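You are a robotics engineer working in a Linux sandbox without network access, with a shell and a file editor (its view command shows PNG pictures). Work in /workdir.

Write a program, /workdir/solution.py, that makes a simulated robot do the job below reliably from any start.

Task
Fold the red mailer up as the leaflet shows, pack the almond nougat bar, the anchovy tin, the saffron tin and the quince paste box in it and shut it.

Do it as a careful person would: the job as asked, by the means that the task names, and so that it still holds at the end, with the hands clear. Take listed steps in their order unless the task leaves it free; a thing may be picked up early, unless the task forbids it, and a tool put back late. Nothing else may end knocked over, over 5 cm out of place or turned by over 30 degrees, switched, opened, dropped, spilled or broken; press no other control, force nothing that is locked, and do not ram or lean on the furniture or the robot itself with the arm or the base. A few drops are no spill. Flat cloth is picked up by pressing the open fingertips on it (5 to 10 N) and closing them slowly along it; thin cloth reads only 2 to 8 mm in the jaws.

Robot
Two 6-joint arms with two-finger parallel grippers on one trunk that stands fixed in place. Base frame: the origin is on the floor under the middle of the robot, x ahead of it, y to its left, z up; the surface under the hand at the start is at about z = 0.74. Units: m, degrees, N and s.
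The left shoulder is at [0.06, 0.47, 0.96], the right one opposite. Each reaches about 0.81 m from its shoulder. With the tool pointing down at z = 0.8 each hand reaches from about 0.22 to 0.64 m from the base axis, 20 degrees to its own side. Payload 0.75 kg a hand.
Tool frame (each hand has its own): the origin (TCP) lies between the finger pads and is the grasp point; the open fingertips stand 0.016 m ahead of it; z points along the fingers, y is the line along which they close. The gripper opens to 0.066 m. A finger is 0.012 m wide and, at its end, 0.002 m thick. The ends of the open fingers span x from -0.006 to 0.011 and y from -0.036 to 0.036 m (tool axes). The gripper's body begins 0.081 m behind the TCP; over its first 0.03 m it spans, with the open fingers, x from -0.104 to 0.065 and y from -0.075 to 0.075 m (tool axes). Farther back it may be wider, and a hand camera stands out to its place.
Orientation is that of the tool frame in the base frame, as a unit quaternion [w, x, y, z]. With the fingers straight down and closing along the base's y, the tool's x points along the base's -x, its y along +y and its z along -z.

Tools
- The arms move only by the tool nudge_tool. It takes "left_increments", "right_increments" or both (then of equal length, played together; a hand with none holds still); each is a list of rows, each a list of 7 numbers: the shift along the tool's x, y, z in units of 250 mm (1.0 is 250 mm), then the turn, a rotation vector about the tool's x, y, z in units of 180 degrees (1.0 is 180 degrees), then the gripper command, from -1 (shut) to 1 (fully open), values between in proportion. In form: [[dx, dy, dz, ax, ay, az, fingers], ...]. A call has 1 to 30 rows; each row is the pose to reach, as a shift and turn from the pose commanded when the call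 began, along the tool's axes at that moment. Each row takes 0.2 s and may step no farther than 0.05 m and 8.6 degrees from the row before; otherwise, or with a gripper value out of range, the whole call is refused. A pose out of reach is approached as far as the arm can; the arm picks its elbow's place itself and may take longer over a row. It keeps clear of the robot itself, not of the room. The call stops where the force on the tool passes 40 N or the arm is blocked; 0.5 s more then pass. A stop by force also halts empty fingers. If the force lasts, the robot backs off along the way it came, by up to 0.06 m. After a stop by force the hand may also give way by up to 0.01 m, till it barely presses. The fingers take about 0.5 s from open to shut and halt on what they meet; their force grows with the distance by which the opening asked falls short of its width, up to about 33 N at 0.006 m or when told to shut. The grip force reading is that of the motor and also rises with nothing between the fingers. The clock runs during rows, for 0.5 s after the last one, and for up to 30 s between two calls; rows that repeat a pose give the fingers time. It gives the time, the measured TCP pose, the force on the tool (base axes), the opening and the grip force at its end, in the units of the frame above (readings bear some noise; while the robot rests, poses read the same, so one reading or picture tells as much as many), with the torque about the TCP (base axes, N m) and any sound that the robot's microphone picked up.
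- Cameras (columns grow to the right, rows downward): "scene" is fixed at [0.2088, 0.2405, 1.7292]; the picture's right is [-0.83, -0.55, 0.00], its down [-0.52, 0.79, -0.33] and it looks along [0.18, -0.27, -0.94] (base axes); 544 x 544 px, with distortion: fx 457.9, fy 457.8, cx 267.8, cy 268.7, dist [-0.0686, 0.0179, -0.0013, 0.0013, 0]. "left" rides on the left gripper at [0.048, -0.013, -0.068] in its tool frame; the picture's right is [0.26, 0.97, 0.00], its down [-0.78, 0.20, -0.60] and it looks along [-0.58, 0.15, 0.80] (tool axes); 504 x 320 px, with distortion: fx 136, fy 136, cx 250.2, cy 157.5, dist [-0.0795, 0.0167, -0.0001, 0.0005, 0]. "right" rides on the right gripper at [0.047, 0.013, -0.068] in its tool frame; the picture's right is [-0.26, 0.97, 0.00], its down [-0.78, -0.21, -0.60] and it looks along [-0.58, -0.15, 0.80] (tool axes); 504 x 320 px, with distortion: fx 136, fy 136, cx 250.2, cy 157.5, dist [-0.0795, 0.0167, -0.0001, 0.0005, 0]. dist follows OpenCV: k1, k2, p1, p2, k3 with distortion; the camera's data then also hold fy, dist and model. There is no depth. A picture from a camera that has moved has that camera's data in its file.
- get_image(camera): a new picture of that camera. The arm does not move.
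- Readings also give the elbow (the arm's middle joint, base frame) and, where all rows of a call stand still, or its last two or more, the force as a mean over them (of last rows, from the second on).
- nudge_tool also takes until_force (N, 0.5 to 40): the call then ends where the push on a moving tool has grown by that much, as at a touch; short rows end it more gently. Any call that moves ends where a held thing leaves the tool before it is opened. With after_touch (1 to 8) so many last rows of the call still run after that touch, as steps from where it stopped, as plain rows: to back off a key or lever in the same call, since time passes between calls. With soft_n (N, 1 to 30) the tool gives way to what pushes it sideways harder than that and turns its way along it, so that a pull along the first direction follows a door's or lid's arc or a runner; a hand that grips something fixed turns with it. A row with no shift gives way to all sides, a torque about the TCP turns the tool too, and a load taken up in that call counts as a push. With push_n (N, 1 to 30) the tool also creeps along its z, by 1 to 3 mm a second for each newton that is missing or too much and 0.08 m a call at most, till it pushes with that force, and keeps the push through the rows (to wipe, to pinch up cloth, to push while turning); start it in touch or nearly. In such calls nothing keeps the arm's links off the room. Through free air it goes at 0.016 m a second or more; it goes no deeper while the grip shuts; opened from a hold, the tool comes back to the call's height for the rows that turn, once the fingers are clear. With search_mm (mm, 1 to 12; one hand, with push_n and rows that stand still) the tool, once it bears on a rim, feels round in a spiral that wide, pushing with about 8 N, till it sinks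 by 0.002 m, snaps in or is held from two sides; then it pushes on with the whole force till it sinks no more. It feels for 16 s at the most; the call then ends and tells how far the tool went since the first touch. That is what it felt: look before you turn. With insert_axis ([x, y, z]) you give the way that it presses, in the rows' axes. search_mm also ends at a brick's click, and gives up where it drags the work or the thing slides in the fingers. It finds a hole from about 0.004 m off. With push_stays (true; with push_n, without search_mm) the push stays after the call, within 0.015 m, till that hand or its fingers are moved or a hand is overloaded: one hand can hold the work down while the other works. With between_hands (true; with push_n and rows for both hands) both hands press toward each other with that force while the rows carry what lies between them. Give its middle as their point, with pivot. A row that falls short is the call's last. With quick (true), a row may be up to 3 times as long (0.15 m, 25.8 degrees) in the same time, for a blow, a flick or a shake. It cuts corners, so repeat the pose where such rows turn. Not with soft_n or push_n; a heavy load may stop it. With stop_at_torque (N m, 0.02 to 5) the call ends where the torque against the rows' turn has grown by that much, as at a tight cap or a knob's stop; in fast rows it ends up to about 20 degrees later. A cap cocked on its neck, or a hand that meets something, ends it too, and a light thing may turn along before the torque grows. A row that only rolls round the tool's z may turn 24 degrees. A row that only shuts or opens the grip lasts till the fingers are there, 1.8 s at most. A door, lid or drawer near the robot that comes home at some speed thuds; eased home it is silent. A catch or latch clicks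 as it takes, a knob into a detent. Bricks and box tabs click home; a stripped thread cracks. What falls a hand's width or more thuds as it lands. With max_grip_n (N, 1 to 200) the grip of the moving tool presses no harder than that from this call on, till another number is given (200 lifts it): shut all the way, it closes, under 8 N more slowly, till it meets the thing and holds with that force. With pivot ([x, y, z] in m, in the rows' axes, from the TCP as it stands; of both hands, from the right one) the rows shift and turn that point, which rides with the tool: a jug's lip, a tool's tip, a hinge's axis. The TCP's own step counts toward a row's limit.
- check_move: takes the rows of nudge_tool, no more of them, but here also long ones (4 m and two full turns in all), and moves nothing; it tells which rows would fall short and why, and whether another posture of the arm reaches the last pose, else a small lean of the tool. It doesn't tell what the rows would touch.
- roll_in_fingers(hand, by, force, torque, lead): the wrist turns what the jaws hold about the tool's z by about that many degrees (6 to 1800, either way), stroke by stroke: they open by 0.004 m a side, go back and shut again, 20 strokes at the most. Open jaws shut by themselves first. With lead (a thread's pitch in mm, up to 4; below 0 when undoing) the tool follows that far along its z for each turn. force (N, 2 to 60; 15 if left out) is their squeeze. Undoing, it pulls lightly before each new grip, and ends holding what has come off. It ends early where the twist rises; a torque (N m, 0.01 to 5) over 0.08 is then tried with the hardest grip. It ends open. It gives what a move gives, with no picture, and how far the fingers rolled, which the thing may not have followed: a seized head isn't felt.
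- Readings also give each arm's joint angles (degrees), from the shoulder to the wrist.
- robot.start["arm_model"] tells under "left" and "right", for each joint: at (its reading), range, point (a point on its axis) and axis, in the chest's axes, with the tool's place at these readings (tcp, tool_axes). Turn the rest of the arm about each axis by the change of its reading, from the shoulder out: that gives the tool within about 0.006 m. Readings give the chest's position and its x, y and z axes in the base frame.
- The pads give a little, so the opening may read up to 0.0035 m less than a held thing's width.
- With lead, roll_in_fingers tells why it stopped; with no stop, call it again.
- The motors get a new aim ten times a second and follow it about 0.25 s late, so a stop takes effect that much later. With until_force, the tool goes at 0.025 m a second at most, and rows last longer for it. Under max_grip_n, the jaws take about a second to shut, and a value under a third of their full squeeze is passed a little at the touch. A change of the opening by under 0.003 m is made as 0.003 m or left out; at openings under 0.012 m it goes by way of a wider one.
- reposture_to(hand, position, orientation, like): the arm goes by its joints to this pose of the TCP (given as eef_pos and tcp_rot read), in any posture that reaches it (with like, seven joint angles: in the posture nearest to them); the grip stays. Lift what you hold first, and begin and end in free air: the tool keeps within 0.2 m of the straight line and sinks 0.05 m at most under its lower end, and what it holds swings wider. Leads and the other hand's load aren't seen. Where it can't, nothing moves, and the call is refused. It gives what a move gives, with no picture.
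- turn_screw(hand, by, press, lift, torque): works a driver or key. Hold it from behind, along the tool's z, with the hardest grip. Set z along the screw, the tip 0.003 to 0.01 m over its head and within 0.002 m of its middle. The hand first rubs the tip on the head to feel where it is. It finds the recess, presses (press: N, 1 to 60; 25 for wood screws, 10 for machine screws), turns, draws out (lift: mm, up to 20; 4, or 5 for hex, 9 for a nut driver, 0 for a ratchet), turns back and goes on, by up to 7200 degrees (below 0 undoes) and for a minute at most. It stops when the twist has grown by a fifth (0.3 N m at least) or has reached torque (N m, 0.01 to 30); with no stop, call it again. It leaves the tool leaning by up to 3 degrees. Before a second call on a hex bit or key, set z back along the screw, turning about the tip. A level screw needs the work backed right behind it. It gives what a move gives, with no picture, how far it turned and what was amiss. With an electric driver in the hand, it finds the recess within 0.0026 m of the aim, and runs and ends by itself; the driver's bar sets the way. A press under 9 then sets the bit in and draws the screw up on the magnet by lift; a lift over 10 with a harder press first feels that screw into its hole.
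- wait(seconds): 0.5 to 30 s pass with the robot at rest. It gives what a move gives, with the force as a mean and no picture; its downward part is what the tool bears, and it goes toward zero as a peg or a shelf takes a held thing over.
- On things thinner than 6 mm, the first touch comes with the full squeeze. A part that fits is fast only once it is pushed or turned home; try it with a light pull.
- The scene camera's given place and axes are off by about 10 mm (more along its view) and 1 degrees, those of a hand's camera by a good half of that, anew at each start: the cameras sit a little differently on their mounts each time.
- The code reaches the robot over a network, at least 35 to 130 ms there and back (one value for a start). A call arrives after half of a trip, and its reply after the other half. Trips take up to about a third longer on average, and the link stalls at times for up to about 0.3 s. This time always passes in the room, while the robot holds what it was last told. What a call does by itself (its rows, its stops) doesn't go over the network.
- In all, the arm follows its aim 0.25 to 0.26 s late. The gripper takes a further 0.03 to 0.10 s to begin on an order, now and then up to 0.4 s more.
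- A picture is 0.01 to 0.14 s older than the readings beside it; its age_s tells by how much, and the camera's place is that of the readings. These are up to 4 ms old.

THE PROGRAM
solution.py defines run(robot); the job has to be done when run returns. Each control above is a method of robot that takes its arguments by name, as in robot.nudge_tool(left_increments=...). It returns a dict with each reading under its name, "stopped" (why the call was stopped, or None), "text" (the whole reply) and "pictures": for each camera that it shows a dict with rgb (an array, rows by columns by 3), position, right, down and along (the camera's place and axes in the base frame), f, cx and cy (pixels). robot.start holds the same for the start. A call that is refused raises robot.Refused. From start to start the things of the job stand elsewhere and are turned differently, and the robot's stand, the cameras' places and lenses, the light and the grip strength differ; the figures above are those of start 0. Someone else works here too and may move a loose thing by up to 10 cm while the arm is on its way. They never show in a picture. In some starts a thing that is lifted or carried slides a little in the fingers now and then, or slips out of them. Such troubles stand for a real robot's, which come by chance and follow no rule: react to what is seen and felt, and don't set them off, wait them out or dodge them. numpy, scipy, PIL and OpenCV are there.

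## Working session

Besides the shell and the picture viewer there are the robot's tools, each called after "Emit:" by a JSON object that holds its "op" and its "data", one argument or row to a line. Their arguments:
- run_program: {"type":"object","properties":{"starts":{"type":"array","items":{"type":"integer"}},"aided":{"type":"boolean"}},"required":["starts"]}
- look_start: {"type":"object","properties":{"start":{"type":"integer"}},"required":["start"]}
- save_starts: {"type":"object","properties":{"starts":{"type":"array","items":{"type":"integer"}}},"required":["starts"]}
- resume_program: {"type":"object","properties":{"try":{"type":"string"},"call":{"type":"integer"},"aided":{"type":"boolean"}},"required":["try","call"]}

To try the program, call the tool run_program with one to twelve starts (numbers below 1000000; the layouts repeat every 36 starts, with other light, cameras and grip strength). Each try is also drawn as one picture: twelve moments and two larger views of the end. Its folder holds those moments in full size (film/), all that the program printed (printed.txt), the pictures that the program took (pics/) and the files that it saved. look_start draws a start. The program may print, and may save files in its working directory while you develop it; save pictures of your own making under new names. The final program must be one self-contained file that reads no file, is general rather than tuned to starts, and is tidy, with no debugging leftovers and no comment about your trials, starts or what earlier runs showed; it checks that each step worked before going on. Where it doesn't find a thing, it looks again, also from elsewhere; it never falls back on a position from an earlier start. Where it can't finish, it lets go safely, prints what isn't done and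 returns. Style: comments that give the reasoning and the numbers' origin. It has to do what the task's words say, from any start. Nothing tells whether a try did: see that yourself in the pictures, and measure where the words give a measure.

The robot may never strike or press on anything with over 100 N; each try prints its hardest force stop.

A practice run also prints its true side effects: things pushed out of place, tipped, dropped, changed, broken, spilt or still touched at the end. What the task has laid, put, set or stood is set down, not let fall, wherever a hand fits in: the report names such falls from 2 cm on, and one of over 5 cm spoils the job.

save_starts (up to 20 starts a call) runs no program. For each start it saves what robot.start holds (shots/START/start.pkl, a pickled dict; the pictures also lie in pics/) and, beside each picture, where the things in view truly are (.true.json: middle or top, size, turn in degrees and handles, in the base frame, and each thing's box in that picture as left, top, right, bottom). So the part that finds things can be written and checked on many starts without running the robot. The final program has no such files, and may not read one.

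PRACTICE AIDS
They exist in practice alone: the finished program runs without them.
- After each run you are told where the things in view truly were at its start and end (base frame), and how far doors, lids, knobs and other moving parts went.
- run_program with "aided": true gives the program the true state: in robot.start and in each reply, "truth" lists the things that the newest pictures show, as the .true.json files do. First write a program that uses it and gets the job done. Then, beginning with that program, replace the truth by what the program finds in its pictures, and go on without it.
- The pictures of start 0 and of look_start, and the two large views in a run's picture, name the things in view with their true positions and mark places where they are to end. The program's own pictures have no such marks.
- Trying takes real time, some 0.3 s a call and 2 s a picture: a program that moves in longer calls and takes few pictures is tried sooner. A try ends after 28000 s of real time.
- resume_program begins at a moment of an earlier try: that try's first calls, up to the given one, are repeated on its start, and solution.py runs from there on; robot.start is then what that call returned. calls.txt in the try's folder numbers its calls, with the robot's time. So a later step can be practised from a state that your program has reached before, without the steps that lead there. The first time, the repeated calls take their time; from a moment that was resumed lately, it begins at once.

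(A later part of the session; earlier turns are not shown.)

```bash
cd /workdir && ls && wc -l p/*.py && cat p/00_head.py p/10_math.py p/20_arm.py
```

```text
dry.py
dryall.sh
exp
mk.py
p
p_045
p_053
pics
pv.py
runs
shots
solution.py
src
start0
tr.sh
v
    8 p/00_head.py
   67 p/10_math.py
  135 p/20_arm.py
  132 p/30_move.py
  150 p/40_mailer.py
  195 p/50_view.py
  110 p/55_items.py
  152 p/60_watch.py
  425 p/70_fold.py
  249 p/80_pack.py
  185 p/90_job.py
 1808 total
"""Fold the red mailer, pack the four treats in it and shut it.

The arms are soft and read some degrees wrong, so both are first calibrated on the flat blank.
The left hand then folds while the right one holds the mailer down; the mailer is turned round
for its second side, because the tray is in the way on the right. The right hand packs.
A model of the mailer is fitted to new pictures after every step, and the next step is always
the first one that this model shows to be undone."""
import copy
import re

import cv2
import numpy as np
from scipy import ndimage

TABLE = 0.74        # height of the table top (m), from the task sheet
CARD = 0.0026       # thickness of the mailer's board
MM = 0.001
X, Y, Z = np.eye(3)


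class Failed(Exception):
    """A step that could not be made to work."""


def vec(*parts):
    return np.array(parts, float)


def unit(v):
    return np.asarray(v, float) / np.linalg.norm(v)


def rotation(v):
    """Matrix of a rotation vector (radians)."""
    return cv2.Rodrigues(np.asarray(v, float))[0]


def rotvec(R):
    return cv2.Rodrigues(np.ascontiguousarray(R))[0].ravel()


def about(axis, degrees):
    return rotation(unit(axis) * np.radians(degrees))


def squared_up(R):
    """The rotation nearest to a matrix of rounded readings."""
    u, _, v = np.linalg.svd(R)
    return u @ v


def from_quat(q):
    w, v = q[0], np.asarray(q[1:], float)
    return rotation(unit(v) * 2 * np.arctan2(np.linalg.norm(v), w))


def to_quat(R):
    v = rotvec(R)
    half = np.linalg.norm(v) / 2
    return [float(np.cos(half)), *map(float, unit(v) * np.sin(half))]


def tool_frame(fingers, closing):
    """Tool orientation from the way the fingers point and (roughly) the line they close along."""
    z = unit(fingers)
    y = unit(closing - z * (z @ closing))
    return np.column_stack([np.cross(y, z), y, z])


def cosd(a):
    return np.cos(np.radians(a))


def sind(a):
    return np.sin(np.radians(a))


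# ---------------------------------------------------------------- arms

JOINTS = [0, 1, 3, 4, 5, 6]     # the readings list a seventh joint that never turns
TIP = vec(0.0025, 0, 0.016)     # middle of the shut fingertips, tool axes
STIFFNESS = vec(50, 230, 200, 70, 37, 10)   # N m per radian, estimated from how far the joints give


class Arm:
    """Kinematics of one arm, and the errors of its readings.

    `errors` holds the 6 joints' zero offsets, the shift (3) and tilt (2) of the arm's foot,
    and the shift (3) and turn (3) of the hand camera on its mount."""

    def __init__(self, start, name):
        model, chest = start["arm_model"][name], np.array(start["chest position"])
        self.name = name
        self.zero = np.radians(np.array(model["at"])[JOINTS])
        self.limits = np.radians(np.array(model["range"])[JOINTS])
        self.points = np.array(model["point"])[JOINTS] + chest
        self.axes = np.array([unit(model["axis"][i]) for i in JOINTS])
        self.tcp = np.array(model["tcp"]) + chest
        self.tool = squared_up(np.array(model["tool_axes"]).T)
        self.shoulder = self.points[1]
        self.errors = np.zeros(17)
        self.aim = self.joints(start)       # the readings that the arm is meant to have
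        self.way = np.zeros(6)              # which way each joint last turned, -1 to 1
        self.commanded = self.read(start)   # the pose that nudge_tool's rows start from
        self.fingers = 1.0
        (p, R), view = self.commanded, View(start["pictures"][name])
        self.mount = R.T @ (view.eye - p), R.T @ view.R

    def read(self, reply):
        return np.array(reply[self.name + "_eef_pos"]), from_quat(reply[self.name + "_tcp_rot"])

    def chain(self, q):
        """TCP position and orientation, and a point and the axis of each joint."""
        R, t, points, axes = np.eye(3), np.zeros(3), [], []
        for point, axis, angle in zip(self.points, self.axes, q - self.zero):
            points.append(R @ point + t)
            axes.append(R @ axis)
            R = R @ rotation(axis * angle)
            t = points[-1] - R @ point
        return R @ self.tcp + t, R @ self.tool, np.array(points), np.array(axes)

    def solve(self, p, R, q):
        """Joint angles near q that give this pose, or None."""
        for _ in range(80):
            at, turned, points, axes = self.chain(q)
            miss = np.r_[p - at, 0.3 * rotvec(R @ turned.T)]
            if np.linalg.norm(miss) < 2e-5:
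                return q
            J = np.vstack([np.cross(axes, at - points).T, 0.3 * axes.T])
            step = J.T @ np.linalg.solve(J @ J.T + 1e-6 * np.eye(6), miss)
            q = q + step * min(1, 0.3 / np.abs(step).max())
        return None

    def joints(self, reply):
        """Joint angles, refined by the TCP reading, which has more digits."""
        q = np.radians(np.array(reply[self.name + "_joint angles"])[JOINTS])
        refined = self.solve(*self.read(reply), q)
        return q if refined is None else refined

    def pose(self, q, errors=None):
        """True TCP pose at these joint readings."""
        e = self.errors if errors is None else errors
        (p, R), tilt = self.chain(q + e[:6])[:2], rotation(vec(*e[9:11], 0))
        return self.points[0] + tilt @ (p - self.points[0]) + e[6:9], tilt @ R

    def camera(self, q, errors=None):
        """True place and axes of the hand camera at these joint readings."""
        e = self.errors if errors is None else errors
        p, R = self.pose(q, e)
        return p + R @ (self.mount[0] + e[11:14]), R @ rotation(e[14:]) @ self.mount[1]

    def reach(self, p, R, q):
        """Joint readings near q at which the TCP truly has this pose, or None."""
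        e, untilt = self.errors, rotation(-vec(*self.errors[9:11], 0))
        q = self.solve(self.points[0] + untilt @ (p - e[6:9] - self.points[0]), untilt @ R, q + e[:6])
        if q is None:
            return None
        q = q - e[:6]
        return q if ((q > self.limits[:, 0] + 0.03) & (q < self.limits[:, 1] - 0.02)).all() else None

    def command(self, q, way):
        """What to ask of the joints so that they come to rest at q, turning that way.

        They trail by their friction, which grows with the load, and droop under the links'
        weight. The figures are a fit to readings of free moves."""
        p, R, points, axes = self.chain(q)
        links = ((points[1] + points[2]) / 2, 7.8, 1), ((points[2] + points[4]) / 2, 10.8, 2), (p - 0.12 * R[:, 2], 9.8, 5)
        load = np.array([sum(-weight * np.cross(axes[i], middle - points[i])[2] for middle, weight, last in links if i <= last)
                         for i in range(6)])
        friction = vec(0.26, 0.09, 0.31, 0.12, 0.08, 0.31) + vec(0, 0.07, 0.02, 0, 0.1, 0) * np.abs(load)
        return q + np.radians(way * friction - vec(0, 0.13, 0.12, 0.5, 0.4, 0) * load)

    def pressing(self, p, R, force, point=TIP):
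        """The pose to aim for so that the soft joints press with this force (N) at the pose given."""
        if not np.any(force):
            return p, R
        q = self.reach(p, R, self.aim)
        if q is None:
            raise Failed(f"the {self.name} hand can't reach {p.round(3)}")
        at, turned, points, axes = self.chain(q)
        return self.pose(q + np.cross(axes, at + turned @ point - points) @ force / STIFFNESS)

    def posture(self, p, R, flipped=False):
        """Joint readings for this true pose with the elbow up, or None.

        Flipped, the forearm is rolled over, which shifts the wrist's range of roll by half a turn."""
        wrist = p - 0.2 * R[:, 2] - self.shoulder
        q = np.radians(vec(0, 20, 90, 0, 60, 0))
        _, seed, points, axes = self.chain(q)
        ahead, rolls = points[4] - self.shoulder, np.sign(axes[5] @ seed[:, 2])
        q[0] = axes[0, 2] * (np.arctan2(wrist[1], wrist[0]) - np.arctan2(ahead[1], ahead[0]))
        turn = self.chain(q)[1].T @ R
        q[5] = rolls * np.arctan2(turn[1, 0] - turn[0, 1], turn[0, 0] + turn[1, 1])
        q = self.solve(p, R, q)
        if q is None:
            return None
        if q[4] > 0 if flipped else q[4] < 0 and np.cos(q[3]) < 0:
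            q = q * vec(1, 1, 1, 1, -1, 1) + vec(0, 0, 0, np.pi, 0, np.pi)
        return self.reach(p, R, (q + np.pi) % (2 * np.pi) - np.pi)

    def within_reach(self, p, R):
        """Whether a pose leaves shoulder and wrist some travel and the elbow bent: stretched out, the force reads far too high."""
        q = self.posture(p, R)
        return q is not None and q[1] < self.limits[1, 1] - 0.045 and q[2] > 0.5 and abs(q[5]) < 2.9

    def natural(self, p, tilt, roll=0.0, lean=0.0):
        """Orientation with the fingers tilted away from the shoulder, as reaches farthest."""
        out = unit((p - self.shoulder) * vec(1, 1, 0))
        side = np.cross(Z, out)
        return about(out, lean) @ tool_frame(out * sind(tilt) - Z * cosd(tilt), side) @ about(Z, roll)
```

```bash
cd /workdir && cat p/30_move.py p/40_mailer.py
```

```text
class Mover:
    """Moves the hands through true poses, making up for the errors of the readings and for
    the joints' friction."""

    def __init__(self, robot):
        self.robot, self.reply = robot, robot.start
        self.left, self.right = Arm(robot.start, "left"), Arm(robot.start, "right")
        self.heard = ""         # the sounds picked up so far
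        self.carrying = None    # the name of the hand that has an item in it

    def where(self, arm):
        """True TCP pose, from the last readings."""
        return arm.pose(arm.joints(self.reply))

    def take_over(self, arm, q):
        """Have the robot go by its joints to these angles, which also makes the commanded pose known."""
        p, R = arm.chain(arm.command(q, 0))[:2]
        self.reply = self.robot.reposture_to(hand=arm.name, position=[float(v) for v in p], orientation=to_quat(R),
                                             like=[float(v) for v in np.insert(np.degrees(q), 2, 0)])
        arm.aim, arm.way, arm.commanded = q, np.zeros(6), (p, R)

    def go(self, paths, step=0.04, turn=7.5, hold=1, **options):
        """Play way points (position, orientation, fingers; None keeps) for one hand or both."""
        now = {arm: (*arm.pose(arm.aim), arm.fingers) for arm in paths}
        rows = {arm: [] for arm in paths}
        state = {arm: (arm.aim, arm.way) for arm in paths}
        for i in range(max(map(len, paths.values()))):
            goal = {arm: [old if new is None else new for old, new in zip(now[arm], path[min(i, len(path) - 1)])]
                    for arm, path in paths.items()}
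            swing = {arm: rotvec(now[arm][1].T @ goal[arm][1]) for arm in paths}
            count = int(np.ceil(max(0.5, *(max(np.linalg.norm(goal[arm][0] - now[arm][0]) / step,
                                               np.degrees(np.linalg.norm(swing[arm])) / turn) for arm in paths))))
            for arm in paths:
                (p, R, _), (q, way) = now[arm], state[arm]
                for part in np.arange(1, count + 1) / count:
                    at = p + (goal[arm][0] - p) * part
                    new = arm.reach(at, R @ rotation(swing[arm] * part), q)
                    if new is None:
                        raise Failed(f"the {arm.name} hand can't reach {at.round(3)}")
                    q, way = new, np.clip(way + (new - q) / np.radians(0.08), -1, 1)
                    rows[arm].append((arm.command(q, way), goal[arm][2]))
                state[arm] = q, way
            now = goal
        for arm in paths:
            arm.aim, arm.way = state[arm]
        self.play({arm: part + part[-1:] * hold for arm, part in rows.items()}, **options)

    def travel(self, goals, flipped=False):
        """Turn the joints evenly to a pose for each hand: for long ways through free air."""
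        ends = {}
        for arm, (p, R, fingers) in goals.items():
            q = arm.posture(p, R, flipped)
            if q is None:
                raise Failed(f"the {arm.name} hand can't reach {p.round(3)}")
            if q[4] * arm.aim[4] < 0:
                self.turn_wrist_over(arm, q)
            ends[arm] = q, arm.fingers if fingers is None else fingers
        self.swing(ends)

    def turn_wrist_over(self, arm, q):
        """Rows can't lead through a straight wrist, so that is left to the robot."""
        try:
            self.take_over(arm, q)
        except self.robot.Refused:
            # It refuses where the tool would swing wide. So the wrist is all but straightened first, high up.
            high = lambda q: vec(q[0], -0.3, 1.9, q[3], 0.2 * np.sign(q[4]), q[5])
            self.swing({arm: (high(arm.aim), arm.fingers)})
            self.take_over(arm, high(q))

    def swing(self, ends):
        """Turn the joints evenly to these angles; each hand also has a command for its fingers."""
        count = 1 + int(max((np.abs(q - arm.aim) / np.radians(vec(5, 5, 6, 7, 7, 7.5))).max() for arm, (q, _) in ends.items()))
        rows = {}
        for arm, (q, fingers) in ends.items():
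            arm.way = np.clip(arm.way + (q - arm.aim) / np.radians(0.08), -1, 1)
            rows[arm] = [(arm.command(arm.aim + (q - arm.aim) * min(1, i / count), arm.way), fingers)
                         for i in range(1, count + 2)]
            arm.aim = q
        self.play(rows)

    def play(self, rows, **options):
        """Send rows of (joint command, fingers) in as many calls as nudge_tool's limits ask for."""
        poses = {arm: [(*arm.chain(q)[:2], fingers) for q, fingers in part] for arm, part in rows.items()}
        while any(poses.values()):
            poses = self.split_up(poses)
            # A row's turn is a rotation vector from the call's start, so it has to stay under 180 degrees.
            count = min(30, *map(len, poses.values()))
            while any(np.trace(arm.commanded[1].T @ R) < -0.85 for arm in poses for _, R, _ in poses[arm][:count]):
                count -= 1
            increments = {}
            for arm in poses:
                p0, R0 = arm.commanded
                increments[arm.name + "_increments"] = [
                    [float(v) for v in (*R0.T @ (p - p0) / 0.25, *rotvec(R0.T @ R) / np.pi, fingers)]
                    for p, R, fingers in poses[arm][:count]]
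                arm.commanded, arm.fingers = poses[arm][count - 1][:2], poses[arm][count - 1][2]
            self.reply = self.robot.nudge_tool(**increments, **options)
            self.heard += self.reply.get("heard", "")
            stopped = self.reply["stopped"] or ""
            if stopped or "out of reach" in self.reply["text"]:
                for arm in (self.left, self.right) if stopped else poses:    # the robot now holds the poses where it stands
                    arm.commanded = arm.read(self.reply)
                # Card that slides on between the fingers is reported as lost, too. That is no reason to stop.
                row = re.search(r"row (\d+)", stopped)
                if not row or "left the tool" not in stopped or self.carrying:
                    for arm in rows:
                        arm.aim, arm.way = arm.joints(self.reply), np.zeros(6)
                    raise Failed(stopped or "a pose was out of reach")
                count = min(max(1, min(int(row[1]), count) - 1), max(map(len, poses.values())) - 1)
                # A hand that was pressing has to take that up again.
                length = max(map(len, poses.values()))
                for arm in {self.left, self.right} - set(poses):
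                    poses[arm] = [(*arm.chain(arm.command(arm.aim, arm.way))[:2], arm.fingers)] * length
            poses = {arm: part[count:] for arm, part in poses.items()}

    @staticmethod
    def split_up(poses):
        """Put in further rows where a step is longer than the 0.05 m and 8.6 degrees allowed."""
        out, last = {arm: [] for arm in poses}, {arm: arm.commanded for arm in poses}
        for row in zip(*poses.values()):
            new = dict(zip(poses, row))
            swing = {arm: rotvec(last[arm][1].T @ new[arm][1]) for arm in poses}
            count = 1 + int(max(max(np.linalg.norm(new[arm][0] - last[arm][0]) / 0.049,
                                    np.degrees(np.linalg.norm(swing[arm])) / 8.5) for arm in poses))
            for arm in poses:
                p, R = last[arm][:2]
                out[arm] += [(p + (new[arm][0] - p) * part, R @ rotation(swing[arm] * part), new[arm][2])
                             for part in np.arange(1, count + 1) / count]
            last = new
        return out


# ---------------------------------------------------------------- the mailer's shape
# Mailer axes: origin under the middle of its floor, x toward the lid, y left, z up.
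# Outlines and creases are in mm, measured on the flat blank.

def mirrored(half):
    return half + [(x, -y) for x, y in half[::-1]]


def blank():
    """name: (parent, a point of the crease, direction from the crease into the panel, outline)"""
    panels = {
        "floor": (None, (0, 0), (1, 0), mirrored([(-59, 94.9), (-59, 98.3), (59, 98.3), (59, 94.9)])),
        "front": ("floor", (-59, 0), (-1, 0), mirrored([(-106.5, 3), (-109, 7.5), (-113, 10), (-116.2, 10.5),
                                                        (-116.2, 94.9), (-59, 94.9)])),
        "back": ("floor", (59, 0), (1, 0), mirrored([(59, 94.9), (116.2, 94.9), (117, 87.1)])),
        "lid": ("back", (117, 0), (1, 0), mirrored([(117, 87.1), (231, 87.1), (231.6, 81.7)])),
        "tuck": ("lid", (231.6, 0), (1, 0), mirrored([(231.6, 81.7), (265, 81.7), (272, 80.3), (277.5, 76.5),
                                                      (281.4, 70.6), (282.8, 63.7)])),
    }
    ear = [(61, 94.9), (61, 146), (65, 149.7), (97.8, 149.7), (111, 126), (114, 94.9)]
    wing = [(119, 87.1), (124.5, 102.5), (135.3, 115.7), (150.5, 127), (167.4, 135.8), (207, 135.8), (223, 87.1)]
    for side, s in (("left", 1), ("right", -1)):
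        for name, parent, crease, outline in (
                ("front ear", "front", 94.9, [(-x, y) for x, y in ear]),
                ("back ear", "back", 94.9, ear),
                ("wing", "lid", 87.1, wing),
                ("outer", "floor", 98.3, [(-59, 98.3), (-59, 156.3), (59, 156.3), (59, 98.3)]),
                ("rim", side + " outer", 156.3, [(-55.5, 156.3), (-55.3, 163), (55.3, 163), (55.5, 156.3)]),
                ("inner", side + " rim", 163, [(-55.3, 163), (-53.6, 218.7), (53.6, 218.7), (55.3, 163)])):
            panels[f"{side} {name}"] = parent, (0, s * crease), (0, s), [(x, s * y) for x, y in outline]
    return panels


PANELS = blank()
NAMES = list(PANELS)
GRID, GRID_ORIGIN = 0.25, vec(-125, -230)   # mm: cell and corner of the map of the blank


def panel_map():
    """Which panel (its number + 1) lies at each cell of the flat blank."""
    cells = np.zeros((1680, 1840), np.uint8)
    fill = lambda outline, value: cv2.fillPoly(
        cells, [np.round((np.array(outline) - GRID_ORIGIN)[:, ::-1] / GRID * 16).astype(np.int32)], value, shift=4)
    for i, name in enumerate(NAMES):
        fill(PANELS[name][3], i + 1)
    for sx in (1, -1):
        for sy in (1, -1):      # the slots that the tabs click into
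            fill([(sx * x, sy * y) for x, y in ((18.5, 88.9), (18.5, 93.7), (43, 93.7), (43, 88.9))], 0)
    return cells


PANEL_MAP = panel_map()


def panel_at(flat):
    cell = np.round((flat[..., :2] / MM - GRID_ORIGIN) / GRID).clip(0, vec(*PANEL_MAP.shape) - 1).astype(int)
    return PANEL_MAP[cell[..., 0], cell[..., 1]].astype(int) - 1


def edge_samples():
    """Points every 4 mm along the panels' outlines, their directions, and their panels."""
    points, directions, owners = [], [], []
    for i, name in enumerate(NAMES):
        outline = np.array([(x, y, 0) for x, y in PANELS[name][3]]) * MM
        for a, b in zip(outline, np.roll(outline, -1, 0)):
            count = int(np.linalg.norm(b - a) / (4 * MM))
            for part in (np.arange(count) + 0.5) / max(count, 1):
                point = a + (b - a) * part
                beside = panel_at(point + np.outer([1, -1], np.cross(unit(b - a), Z)) * 0.6 * MM)
                if beside.max() == i or beside.min() < 0:   # a crease is sampled once only
                    points.append(point)
                    directions.append(unit(b - a))
                    owners.append(i)
    return np.array(points), np.array(directions), np.array(owners)


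EDGE_POINTS, EDGE_DIRECTIONS, EDGE_OWNERS = edge_samples()
CORNERS = np.array([(x, y, 0) for name in NAMES for x, y in PANELS[name][3]]) * MM
CORNER_OWNERS = np.array([i for i, name in enumerate(NAMES) for _ in PANELS[name][3]])
CORNER_ENDS = np.cumsum(np.bincount(CORNER_OWNERS))


def carries(crease, panel):
    return panel is not None and (panel == crease or carries(crease, PANELS[panel][0]))


CARRIES = np.array([[carries(crease, panel) for crease in NAMES] for panel in NAMES])


class Mailer:
    """Where the mailer lies and how far each crease is folded (degrees, 0 is flat)."""

    def __init__(self, x, y, yaw):
        self.place = vec(x, y, yaw)
        self.folds = dict.fromkeys(NAMES[1:], 0.0)

    def copy(self, **folds):
        other = Mailer(*self.place)
        other.folds = {**self.folds, **folds}
        return other

    @property
    def axes(self):
        return about(Z, self.place[2])

    def point(self, x, y, z):
        """Base-frame position of a point given in mailer axes (mm)."""
        return vec(*self.place[:2], TABLE) + self.axes @ vec(x, y, z) * MM

    def frames(self):
        """For each panel: rotation and shift from the flat blank to the base frame, and its crease."""
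        out = {"floor": (self.axes, self.point(0, 0, CARD / MM / 2), self.point(0, 0, 0), Z)}
        for name in NAMES[1:]:
            parent, on, into, _ = PANELS[name]
            R, t = out[parent][:2]
            on, axis = vec(*on, 0) * MM, vec(into[1], -into[0], 0)
            turned = R @ rotation(axis * np.radians(self.folds[name]))
            out[name] = turned, t + R @ on - turned @ on, t + R @ on, R @ axis
        return [np.array(part) for part in zip(*out.values())]

    def corners(self):
        turns, shifts = self.frames()[:2]
        return np.einsum("nij,nj->ni", turns[CORNER_OWNERS], CORNERS) + shifts[CORNER_OWNERS]

    def on_panel(self, name, flat, R):
        """Base-frame position and orientation of a pose given on the flat blank (mm)."""
        turn, shift = (part[NAMES.index(name)] for part in self.frames()[:2])
        return turn @ vec(*flat) * MM + shift, turn @ R

    def touches(self, points, margin=0.004):
        """Whether any of the points is this near to a panel."""
        for i, (R, t) in enumerate(zip(*self.frames()[:2])):
            flat = (points - t) @ R
            if (panel_at(flat[np.abs(flat[:, 2]) < margin]) == i).any():
                return True
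        return False

    def cast(self, eye, rays):
        """What rays meet: 1 for a red face, 0 for a brown cut edge or nothing; and how far off."""
        red, depth = np.zeros(rays.shape[:-1]), np.full(rays.shape[:-1], np.inf)
        for i, (R, t) in enumerate(zip(*self.frames()[:2])):
            start, along = (eye - t) @ R, rays @ R
            slope = np.where(np.abs(along[..., 2]) < 1e-6, 1e-6, along[..., 2])
            for face, level in ((0, -1), (0, 0), (1, 1)):
                far = (level * np.sign(start[2]) * CARD / 2 - start[2]) / slope
                hit = (panel_at(start + along * far[..., None]) == i) & (far > 0) & (far < depth + face * 0.5 * MM)
                red[hit], depth[hit] = face, far[hit]
        return red, depth
```

```bash
cd /workdir && cat p/50_view.py
```

```text
# ---------------------------------------------------------------- seeing the mailer

class View:
    """A picture and the pose of its camera (R: columns right, down, along; eye: its place)."""

    def __init__(self, picture):
        self.rgb = picture["rgb"]
        self.R = squared_up(np.column_stack([picture["right"], picture["down"], picture["along"]]))
        self.eye = np.array(picture["position"], float)
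        self.lens = np.array([[picture["f"], 0, picture["cx"]], [0, picture["fy"], picture["cy"]], [0, 0, 1]])
        self.dist = np.array(picture["dist"], float)
        colour = cv2.GaussianBlur(self.rgb.astype(np.float32), (0, 0), 0.6) + 6
        r, g, b = np.moveaxis(colour, -1, 0)
        # Wood, greys and white have green halfway between red and blue; the board has far less.
        red = 3 * (r - 2 * g + b) / (r + g + b)
        bright = colour.max(-1)
        board = red[(red > 0.3) & (bright > 70)]
        self.red = np.clip(red / (np.median(board) if len(board) > 200 else 0.6), 0, 1)
        self.dark = (bright < 48) | ((bright < 85) & (self.red < 0.6) & (r - b < 0.25 * r))     # the grippers
        grey = np.ptp(colour, axis=-1) < 0.12 * bright                                          # the arms
        votes = np.where(self.dark | grey, -0.05, np.clip(2 * self.red - 1, -1, 1)).astype(np.float32)
        self.votes = cv2.resize(votes, None, fx=0.5, fy=0.5, interpolation=cv2.INTER_AREA)
        self.votes /= max(np.maximum(self.votes, 0).sum(), 1500)
        self.lab = cv2.cvtColor(colour / 261, cv2.COLOR_RGB2Lab)
        self.lab_layers = cv2.split(self.lab)
        self.free = np.pad(np.ones(np.array(red.shape) - 6, np.float32), 3)     # where the hand's own fingers aren't

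    def mask_fingers(self, p, R, opening):
        """Mark the two wedges that the fingers of the camera's own hand cover."""
        for side in (1, -1):
            corners = np.array([(10, 0, 18), (10, 4, 18), (-4, -1, 18), (14, 16, 0), (-12, -1, 0)]) * vec(1, side, 1) * MM
            *tip, outer, inner = self.project(p + (corners + Y * side * opening / 2) @ R.T)
            wedge = np.array([*tip, tip[1] + 40 * (outer - tip[1]), tip[2] + 40 * (inner - tip[2])])
            cv2.fillConvexPoly(self.free, cv2.convexHull(np.round(wedge).astype(np.int32)), 0)

    def project(self, points):
        local = (points - self.eye) @ self.R
        x, y = np.moveaxis(local[..., :2] / np.maximum(local[..., 2:], 1e-3), -1, 0)
        k1, k2, p1, p2, _ = self.dist
        r2 = x * x + y * y
        radial = 1 + k1 * r2 + k2 * r2 * r2
        bent = np.stack([x * radial + 2 * p1 * x * y + p2 * (r2 + 2 * x * x),
                         y * radial + 2 * p2 * x * y + p1 * (r2 + 2 * y * y)], -1)
        return bent * self.lens.diagonal()[:2] + self.lens[:2, 2]

    def rays(self, pixels):
        flat = cv2.undistortPointsIter(pixels.reshape(-1, 1, 2).astype(float), self.lens, self.dist, None, None,
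                                       (cv2.TERM_CRITERIA_COUNT, 12, 0)).reshape(pixels.shape)
        rays = np.concatenate([flat, np.ones_like(flat[..., :1])], -1) @ self.R.T
        return rays / np.linalg.norm(rays, axis=-1, keepdims=True)

    def inside(self, pixels, margin=0):
        return ((pixels >= margin) & (pixels <= vec(*self.red.shape[::-1]) - 1 - margin)).all(-1)

    def sample(self, image, pixels):
        return ndimage.map_coordinates(np.asarray(image, np.float32), [pixels[..., 1], pixels[..., 0]], order=1, mode="nearest")

    def shift(self, twist):
        self.eye, self.R = self.eye + twist[:3], rotation(twist[3:]) @ self.R

    def overlap(self, corners):
        """How much red, less other things, lies within the outlines of these panels; in units of the red in view."""
        mask = np.zeros(self.votes.shape, np.uint8)
        local = (corners - self.eye) @ self.R
        # The lens model holds only within the picture, so far-off corners are drawn in to its border.
        local[:, 2] = np.maximum(local[:, 2], np.linalg.norm(local[:, :2], axis=1) / 2.6)
        pixels = np.round(((self.project(local @ self.R.T + self.eye) + 0.5) / 2 - 0.5) * 16).astype(np.int32)
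        for outline in np.split(pixels, CORNER_ENDS[:-1]):
            cv2.fillPoly(mask, [outline], 1, shift=4)
        return cv2.mean(self.votes, mask)[0] * cv2.countNonZero(mask)

    def match(self, mailer, reach):
        """Look for the mailer's edges up to `reach` pixels from where the model has them.

        Across each edge the model's profile of redness is slid along the picture's. Gives, for
        the edges that should show, their panel, whether they were found, by how many pixels
        they are off, their place, and how their picture moves as that place does."""
        turns, shifts = mailer.frames()[:2]
        points = np.einsum("nij,nj->ni", turns[EDGE_OWNERS], EDGE_POINTS) + shifts[EDGE_OWNERS]
        pixels = self.project(points)
        keep = self.inside(pixels, 4) & ((points - self.eye) @ self.R[:, 2] > 0.02)
        points, pixels, owners = points[keep], pixels[keep], EDGE_OWNERS[keep]
        if not keep.any():
            return owners, np.zeros(0, bool), np.zeros(0), points, points
        moves = np.stack([self.project(points + axis * 1e-4) - pixels for axis in (X, Y, Z)], -1) / 1e-4
        along = np.einsum("nij,njk,nk->ni", moves, turns[owners], EDGE_DIRECTIONS[keep])
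        across = along[:, ::-1] * vec(1, -1) / (np.linalg.norm(along, axis=1, keepdims=True) + 1e-9)
        line = lambda half: pixels[:, None] + across[:, None] * np.arange(-half, half + 0.01, 0.25)[:, None]
        red, depth = mailer.cast(self.eye, self.rays(line(4.5)))
        open_view = depth[:, 16:21].max(1) > np.linalg.norm(points - self.eye, axis=1) - 6 * MM
        profile = ndimage.gaussian_filter1d(red, 3.6, axis=1, mode="nearest")
        slide = lambda image: np.lib.stride_tricks.sliding_window_view(self.sample(image, line(4.5 + reach)), 37, axis=1)
        cost = ((slide(self.red) - profile[:, None]) ** 2).mean(-1) / (profile.var(1, keepdims=True) + 0.004)
        offsets = np.linspace(-reach, reach, cost.shape[1])
        hidden = slide(self.dark).mean(-1) > 0.12
        best = (cost + hidden * 9 + 0.15 * (offsets / reach) ** 2).argmin(1).clip(1, len(offsets) - 2)
        before, least, after = (cost[np.arange(len(best)), best + i] for i in (-1, 0, 1))
        off = offsets[best] + (0.125 * (before - after) / np.maximum(before - 2 * least + after, 1e-6)).clip(-0.25, 0.25)
        found = (least < 0.55) & (least <= np.minimum(before, after) + 0.01) & ~hidden[np.arange(len(best)), best]
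        shows = open_view & (np.ptp(profile, axis=1) > 0.45) & (found | ~hidden[:, len(offsets) // 2])
        return [part[shows] for part in (owners, found, off, points, np.einsum("ni,nij->nj", across, moves))]


def fit_outline(mailer, views, place_spread, fold_spreads):
    """Coarse fit: try steps of shrinking size, and keep those that lay the model over more red."""
    spreads = np.r_[place_spread, list(fold_spreads.values())]
    start = np.r_[mailer.place, [mailer.folds[name] for name in fold_spreads]]

    def score(x):
        values = start + x * spreads
        mailer.place = values[:3]
        mailer.folds.update(zip(fold_spreads, values[3:]))
        corners = mailer.corners()
        return sum(view.overlap(corners) for view in views) - 0.002 * x @ x

    x, random = np.zeros(len(start)), np.random.default_rng(0)
    best = score(x)
    for size in np.geomspace(1, 0.08, 10):
        for step in np.vstack([np.eye(len(x)), random.normal(size=(len(x), len(x))) / np.sqrt(len(x))]) * size:
            for sign in (1, -1):
                while (tried := score(x + sign * step)) > best:
                    x, best = x + sign * step, tried
    return score(x)


def fit(mailer, views, place_spread, fold_spreads, reaches=(8, 5, 3, 2)):
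    """Move the model and the cameras so that its edges meet those in the pictures.

    place_spread (m, m, degrees), fold_spreads (degrees by crease) and each view's `spread`
    (m, radians) say how far each may be off beforehand. Returns, by panel, how many edge
    points should show and how many were met, and the information matrix of the unknowns."""
    free = [NAMES.index(name) for name in fold_spreads]
    spreads = np.r_[place_spread, list(fold_spreads.values()), np.concatenate([np.repeat(v.spread, 3) for v in views])]
    moved = np.zeros(len(spreads))
    for reach in reaches:
        _, _, pivots, axes = mailer.frames()
        rows, misses, shown, met = [], [], np.zeros(len(NAMES)), np.zeros(len(NAMES))
        for i, view in enumerate(views):
            owners, found, off, points, gains = view.match(mailer, reach)
            np.add.at(shown, owners, 1)
            np.add.at(met, owners[found & (np.abs(off) < 1.5)], 1)
            owners, off, points, gains = owners[found], off[found], points[found], gains[found]
            J = np.zeros((len(off), len(spreads)))
            J[:, :2] = gains[:, :2]
            for column, crease in enumerate([0] + free, 2):
                J[:, column] = (np.cross(axes[crease], points - pivots[crease]) * gains).sum(1) \
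                    * CARRIES[owners, crease] * np.pi / 180
            first = 3 + len(free) + 6 * i
            J[:, first:first + 6] = -np.c_[gains, np.cross(points - view.eye, gains)]
            rows.append(J * spreads)
            misses.append(off)
        J, miss, step = np.vstack(rows), np.concatenate(misses), np.zeros(len(spreads))
        for scale in np.geomspace(reach, max(0.5, reach / 6), 8):
            # Neighbouring points err together, so each counts as no better than a pixel.
            weights = 1 / (1 + ((miss - J @ step) / scale) ** 2) ** 2 / max(1, reach / 3) ** 2
            information = J.T @ (J * weights[:, None]) + np.eye(len(spreads))
            step = np.linalg.solve(information, J.T @ (miss * weights) - moved)
        moved += step
        step = step * spreads
        mailer.place += step[:3]
        for name, change in zip(fold_spreads, step[3:]):
            mailer.folds[name] += change
        for view, twist in zip(views, step[3 + len(free):].reshape(-1, 6)):
            view.shift(twist)
    return shown, met, information / np.outer(spreads + 1e-12, spreads + 1e-12)


class Fit:
    """The mailer's model fitted to some pictures, and how well they bear it out."""

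    def __init__(self, mailer, views, folds, moved):
        self.mailer, views = mailer.copy(), [copy.copy(view) for view in views]
        overlap = fit_outline(self.mailer, views, (moved, moved, moved * 400), folds)
        shown, met, _ = fit(self.mailer, views, (0.004, 0.004, 2), {name: max(3, spread / 2) for name, spread in folds.items()},
                            (9, 6, 4, 2, 2))
        # The share of edges found is about 0.75 for a panel that is where the model has it, and 0.25 otherwise.
        self.agreement = met.sum() / max(shown.sum(), 60)
        self.support = dict(zip(NAMES, met / np.maximum(shown, 12)))
        self.score = met.sum() - shown.sum() / 2 + 500 * overlap


def search_around(mailer, views):
    """A copy of the model at the place within 14 cm and 60 degrees where it covers the most red."""
    corners = (mailer.corners() - mailer.point(0, 0, 0)) @ mailer.axes
    shifts = np.arange(-7, 8) * 0.02

    def covered(place):
        moved = corners @ about(Z, place[2]).T + vec(*place[:2], TABLE)
        return sum(view.overlap(moved) for view in views)

    found = mailer.copy()
    found.place = max((mailer.place + vec(x, y, yaw) for x in shifts for y in shifts for yaw in range(-60, 61, 15)), key=covered)
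    return found
```

```bash
cd /workdir && cat p/55_items.py p/60_watch.py
```

```text
# ---------------------------------------------------------------- seeing the items

# Length, width and height (mm), measured on the things. Longest first: that is the order of the search.
SIZES = {"tray": (290, 190, 13), "almond nougat bar": (135, 46, 17), "anchovy tin": (100, 46, 17),
         "quince paste box": (64, 46, 17), "saffron tin": (52, 36, 16)}
TRAY_FLOOR = TABLE + 0.004


class Thing:
    """A flat box: the middle of its underside, and the way its length points (degrees)."""

    def __init__(self, name, foot, yaw, score=0.0):
        self.name, self.foot, self.yaw, self.score = name, np.array(foot, float), yaw, score
        self.size = vec(*SIZES[name]) * MM

    def distance(self, points):
        """How far points lie outside its outline, seen from above; below 0 inside."""
        out = np.abs((points - self.foot) @ about(Z, self.yaw))[..., :2] - self.size[:2] / 2
        return np.linalg.norm(np.maximum(out, 0), axis=-1) + np.minimum(out.max(-1), 0)

    def outline(self):
        """Points along its four sides, short of the rounded corners, and the sides' outward directions."""
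        points, normals = [], []
        for turn in range(4):
            axes, (ahead, along) = about(Z, self.yaw + 90 * turn), np.roll(self.size[:2], turn) / 2
            points.append(self.foot + axes[:, 0] * ahead + np.outer(np.linspace(-0.8, 0.8, 12) * along, axes[:, 1]))
            normals.append(axes[:, 0])
        return np.array(points), np.array(normals)


def likeness(name, rgb):
    """Where a picture has this thing's colour. Glare turns any of them white."""
    hue, strength, bright = np.moveaxis(cv2.cvtColor(rgb.astype(np.float32) / 255, cv2.COLOR_RGB2HSV), -1, 0)
    if name == "tray":
        return ((strength < 0.3) & (bright < 0.8) | (bright < 0.2)).astype(np.float32)
    hues, strengths, least = {"almond nougat bar": ((22, 75), (0.05, 0.5), 0.4), "anchovy tin": ((190, 240), (0.22, 1), 0.2),
                              "quince paste box": ((18, 52), (0.4, 1), 0.45), "saffron tin": ((245, 325), (0.2, 1), 0.15)}[name]
    own = (hue > hues[0]) & (hue < hues[1]) & (strength >= strengths[0]) & (strength <= strengths[1]) & (bright > least)
    return np.maximum(own, 0.45 * ((strength < 0.4) & (bright > 0.8))).astype(np.float32)


def search_plane(name, views, middle, half, taken=()):
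    """The likeliest place of a thing lying level within `half` (m) of `middle`.

    The pictures are laid flat on the plane of its top. A place scores by the colour edges along
    all four sides and by the colour between them. `taken` lists things that it can't overlap."""
    size, cell = vec(*SIZES[name]) * MM, 0.004 if name == "tray" else 0.002
    count = int((half + size[0] / 2) / cell) + 6
    span = np.arange(-count, count + 1) * cell
    plane = middle + np.stack([*np.meshgrid(span, span), np.full((len(span),) * 2, size[2])], -1)
    layers = []
    for view in views:
        pixels = view.project(plane).astype(np.float32)
        flat = lambda image: cv2.remap(image, pixels[..., 0], pixels[..., 1], cv2.INTER_LINEAR)
        seen = flat(view.free) * ((plane - view.eye) @ view.R[:, 2] > 0.02)
        lab = cv2.GaussianBlur(flat(view.lab), (0, 0), 0.7)
        layers.append((seen, np.gradient(lab, axis=1), np.gradient(lab, axis=0), flat(likeness(name, view.rgb))))
    # What no picture shows counts as neither for nor against.
    merged = lambda maps: ((sum(layer[0] * part for layer, part in zip(layers, maps)) + 0.02)
                           / (sum(layer[0] for layer in layers) + 0.05)).astype(np.float32)
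    colour = merged([layer[3] for layer in layers])
    for thing in taken:
        colour[thing.distance(plane) < -0.002] = -1
    allowed = (np.abs(plane - middle)[..., :2].max(-1) <= half).astype(np.float32)
    tensors = [((gx * gx).sum(-1), (gx * gy).sum(-1), (gy * gy).sum(-1)) for _, gx, gy, _ in layers]
    length, width = np.round(size[:2] / cell / 2).astype(int)
    wide, best = int(1.42 * count), Thing(name, middle, 0)
    for yaw in range(0, 180, 4):
        c, s = cosd(yaw), sind(yaw)
        steps = [np.sqrt(np.abs(xx * c * c + 2 * xy * c * s + yy * s * s)) - np.sqrt(np.abs(xx * s * s - 2 * xy * c * s + yy * c * c))
                 for xx, xy, yy in tensors]
        back = np.array([[c, -s, count - wide * (c - s)], [s, c, count - wide * (s + c)]])
        turned = lambda image: cv2.warpAffine(image, back, (2 * wide + 1,) * 2, flags=cv2.INTER_LINEAR | cv2.WARP_INVERSE_MAP)
        ends, sides = (turned(merged([np.clip(sign * step / 7, 0, 1) for step in steps])) for sign in (1, -1))
        ends = cv2.dilate(cv2.blur(ends, (1, int(1.7 * width) | 1)), np.ones((1, 3)))
        sides = cv2.dilate(cv2.blur(sides, (int(1.7 * length) | 1, 1)), np.ones((3, 1)))
        four = np.array([np.roll(ends, length, 1), np.roll(ends, -length, 1), np.roll(sides, width, 0), np.roll(sides, -width, 0)])
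        inside = cv2.blur(turned(colour), (2 * length - 1, 2 * width - 1))
        score = (2 * four.mean(0) + four.min(0)) / 3 * np.clip(inside / 0.5, 0, 1) * turned(allowed)
        row, column = np.unravel_index(score.argmax(), score.shape)
        if score[row, column] > best.score:
            best = Thing(name, middle + about(Z, yaw) @ vec(column - wide, row - wide, 0) * cell, yaw, float(score[row, column]))
    return best


def refine(thing, view):
    """Shift and turn a thing's model till its silhouette lies on the sharpest colour edges of one picture."""
    def contrast(x):
        points, normals = Thing(thing.name, thing.foot + vec(*x[:2], 0), thing.yaw + x[2]).outline()
        total = 0.0
        for side, normal in zip(points, normals):
            # A side that faces the camera has an edge at its foot as well as at its top.
            facing = (view.eye - side[0]) @ normal > 0
            for height, weight in ((0, 0.6), (thing.size[2], 0.4)) if facing else ((thing.size[2], 1),):
                pixels = view.project(side + Z * height)
                across = unit((pixels[-1] - pixels[0])[::-1] * vec(1, -1))
                step = np.linalg.norm([view.sample(layer, pixels + across) - view.sample(layer, pixels - across)
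                                       for layer in view.lab_layers], axis=0)
                total += weight * np.mean(view.sample(view.free, pixels) * step / (step + 20))
        return total

    moves = np.diag([MM, MM, 60 * MM / thing.size[0]])
    moves[:2, :2] = about(Z, thing.yaw)[:2, :2].T * MM
    x, best = np.zeros(3), 0.0
    for spread in (5, 3, 1):
        for move in moves:
            best, x = max(((contrast(x + move * step), x + move * step) for step in np.linspace(-spread, spread, 11)), key=lambda pair: pair[0])
    return Thing(thing.name, thing.foot + vec(*x[:2], 0), thing.yaw + x[2], thing.score)


class Watcher(Mover):
    """Keeps track of the mailer, and learns the arms' and cameras' errors from pictures of it."""

    def __init__(self, robot):
        super().__init__(robot)
        self.mailer = None
        self.fixed = set()      # the creases that locked tabs hold at known angles
        self.agreement = 0.0    # the share of the model's edges that the last pictures showed
        self.scene = None       # place and axes of the scene camera, once fitted

    def view(self, arm=None):
        """A new picture from a hand, or from the scene camera."""
        name = arm.name if arm else "scene"
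        view = View(self.robot.get_image(camera=name)["pictures"][name])
        if arm:
            view.eye, view.R = arm.camera(arm.joints(self.reply))
            view.mask_fingers(*self.where(arm), self.reply[name + "_grip_width"])
        elif self.scene:
            view.eye, view.R = self.scene
        view.spread = (0.0007, 0.003) if arm else (0.001, 0.002)
        return view

    def park(self, *arms):
        """Hands high and to their own sides, where they hide little."""
        places = {arm: vec(0.30, np.sign(arm.shoulder[1]) * 0.42, 1.0) for arm in arms}
        self.travel({arm: (p, arm.natural(p, 0), 1) for arm, p in places.items()})

    def find_blank(self, views):
        """Rough place of the flat blank: slide its shape over the red seen on the table's plane."""
        cell = 0.005
        xs, ys = np.arange(0, 0.85, cell), np.arange(-0.5, 0.75, cell)
        plane = np.stack([*np.meshgrid(xs, ys, indexing="ij"), np.full((len(xs), len(ys)), TABLE)], -1)
        votes = np.zeros(plane.shape[:2], np.float32)
        for view in views:
            pixels = view.project(plane)
            seen = view.inside(pixels) & ((plane - view.eye) @ view.R[:, 2] > 0.05)
            votes += seen * (1 - view.sample(view.dark, pixels)) * (view.sample(view.red, pixels) - 0.3)
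        span = np.arange(-60, 61) * cell
        around = np.stack([*np.meshgrid(span, span, indexing="ij"), np.zeros((121, 121))], -1)
        best = 0, None
        for yaw in range(-45, 46, 3):
            shape = (panel_at(around @ about(Z, yaw)) >= 0).astype(np.float32)
            score = cv2.filter2D(votes, -1, shape * 2 - cv2.dilate(shape, np.ones((9, 9))), borderType=cv2.BORDER_CONSTANT)
            i, j = np.unravel_index(score.argmax(), score.shape)
            best = max(best, (score[i, j] / shape.sum(), Mailer(xs[i], ys[j], yaw)), key=lambda pair: pair[0])
        return best[1] if best[0] > 0.2 else None

    def calibrate(self):
        """Picture the flat blank from varied postures, and fit each arm's errors to what is seen."""
        # Each shot: place over the blank (m), and the tool's tilt, roll and lean (degrees).
        shots = {self.left: [(-0.02, 0, 0.20, 0, -40, 0), (-0.02, 0.10, 0.12, 10, 0, 20), (0, -0.08, 0.12, 20, -70, 0),
                             (0, 0, 0.14, 10, -90, -30), (0.03, 0.16, 0.10, -10, 10, -35), (0.06, 0.08, 0.11, -20, 90, 0),
                             (0.04, 0.10, 0.10, 0, 130, 25), (0, 0, 0.07, 0, 0, 0)],
                 self.right: [(0, -0.20, 0.20, 15, 0, 0), (0, -0.22, 0.12, 15, -120, 0), (0.03, -0.20, 0.10, 10, -40, 25),
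                              (0.04, -0.25, 0.15, 5, 20, -25), (0.04, -0.16, 0.12, 20, 80, 0), (0, -0.14, 0.13, 25, 150, 0),
                              (0, -0.10, 0.08, 20, 0, 0)]}
        seen = []
        for arm, poses in shots.items():
            for x, y, z, tilt, roll, lean in poses:
                p = vec(max(self.mailer.place[0] + x, 0.3), self.mailer.place[1] + y, TABLE + z)
                self.travel({arm: (p, self.reachable(arm, p, tilt, roll, lean), 1)})
                view = self.view(arm)
                view.spread = 0.02, 0.06
                shown, met, information = fit(self.mailer, [view], (0, 0, 0), {}, (22, 15, 9, 5, 3, 2, 2))
                if met.sum() > max(80, 0.45 * shown.sum()):
                    spread = np.linalg.inv(information[3:, 3:]) + np.diag([0.0005 ** 2] * 3 + [0.0015 ** 2] * 3)
                    seen.append((arm, arm.joints(self.reply), view, np.linalg.cholesky(np.linalg.inv(spread)).T))
                    misfit = self.fit_errors(seen)
            self.park(arm)
        return len(seen) >= 12 and misfit < 2.5

    def fit_errors(self, seen):
        """Fit the arms' errors and the blank's place to the camera poses found. Returns the misfit."""
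        arms, middle = (self.left, self.right), self.mailer.point(0, 0, 0)
        # Joints read up to some degrees wrong, and the cameras sit up to a centimetre off.
        spreads = np.r_[0.02, 0.02, 0.05, np.tile(np.repeat([0.02, 0.04, 0.002, 0.005, 0.008, 0.012], [3, 3, 3, 2, 3, 3]), 2)]

        def moved(view, x):
            turn = rotation(Z * x[2])
            return middle + vec(*x[:2], 0) + turn @ (view.eye - middle), turn @ view.R

        def misses(x):
            parts = [x / spreads]
            for arm, q, view, weights in seen:
                (eye, R), (true_eye, true_R) = arm.camera(q, x[3:].reshape(2, -1)[arms.index(arm)]), moved(view, x)
                parts.append(weights @ np.r_[eye - true_eye, rotvec(R @ true_R.T)])
            return np.concatenate(parts)

        x = np.r_[0, 0, 0, self.left.errors, self.right.errors]
        for _ in range(2):
            miss = misses(x)
            J = np.column_stack([misses(x + step) - miss for step in np.eye(len(x)) * 1e-4]) / 1e-4
            x = x - np.linalg.lstsq(J, miss, rcond=None)[0]
        misfit = np.mean(misses(x)[len(x):] ** 2)
        self.left.errors, self.right.errors = x[3:].reshape(2, -1)
        self.mailer.place += vec(*x[:2], np.degrees(x[2]))
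        for _, _, view, _ in seen:
            view.eye, view.R = moved(view, x)
        return misfit

    def reachable(self, arm, p, tilt, roll=0.0, lean=0.0, point=np.zeros(3)):
        """The natural orientation, tilted further if the tool's `point` can't reach p otherwise."""
        for more in range(0, 61, 4):
            R = arm.natural(p, tilt + more, roll, lean)
            q = arm.posture(p - R @ point - Z * 0.01, R)
            if q is not None and q[1] < arm.limits[1, 1] - 0.07:
                return R
        raise Failed(f"the {arm.name} hand can't reach {p.round(3)}")

    def settle_in(self):
        """Find the blank and calibrate on it; again if it has been moved meanwhile."""
        for arm in (self.left, self.right):
            self.take_over(arm, arm.aim)
        views = [View(picture) for picture in self.robot.start["pictures"].values()]
        for _ in range(3):
            self.mailer = self.find_blank(views)
            self.park(self.right) if self.mailer else self.park(self.left, self.right)
            if self.mailer and self.calibrate():
                view = self.view()
                view.spread = 0.012, 0.018
                fit(self.mailer, [view], (0, 0, 0), {}, (14, 8, 5, 3, 2, 2))
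                self.scene = view.eye, view.R
                return
            self.left.errors, self.right.errors = np.zeros((2, 17))
            views = [self.view(), self.view(self.left), self.view(self.right)]
        raise Failed("the flat mailer wasn't found")

    def look(self, arms, folds=None, moved=0.005, otherwise=(), anywhere=False):
        """Update the mailer from new pictures (None among `arms` is the scene camera).

        `folds` and `moved` tell how far creases (degrees) and the place (m) may be from the model's.
        `otherwise` lists the angles that a step leaves when it goes wrong. They are tried unless the
        pictures bear the model out, and with `anywhere`, so are other places."""
        views = [self.view(arm) for arm in arms]
        loose = {name: 3 for name, angle in self.mailer.folds.items() if abs(angle) > 3}
        spreads = {name: spread for name, spread in {**loose, **(folds or {})}.items() if name not in self.fixed}

        def explained(mailer, moved):
            fits = [Fit(mailer, views, spreads, moved)]
            if any(fits[0].support[name] < 0.55 for state in otherwise for name in state if "rim" not in name):
                fits += [Fit(mailer.copy(**state), views, spreads, moved) for state in otherwise]
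            return max(fits, key=lambda one: one.score)

        best = explained(self.mailer, moved)
        if anywhere and best.agreement < 0.55:
            best = max(best, explained(search_around(self.mailer, views), 0.015), key=lambda one: one.score)
        self.agreement = best.agreement
        if best.agreement < 0.35 and not anywhere:
            raise Failed("the mailer isn't where it was")
        self.mailer = best.mailer
```

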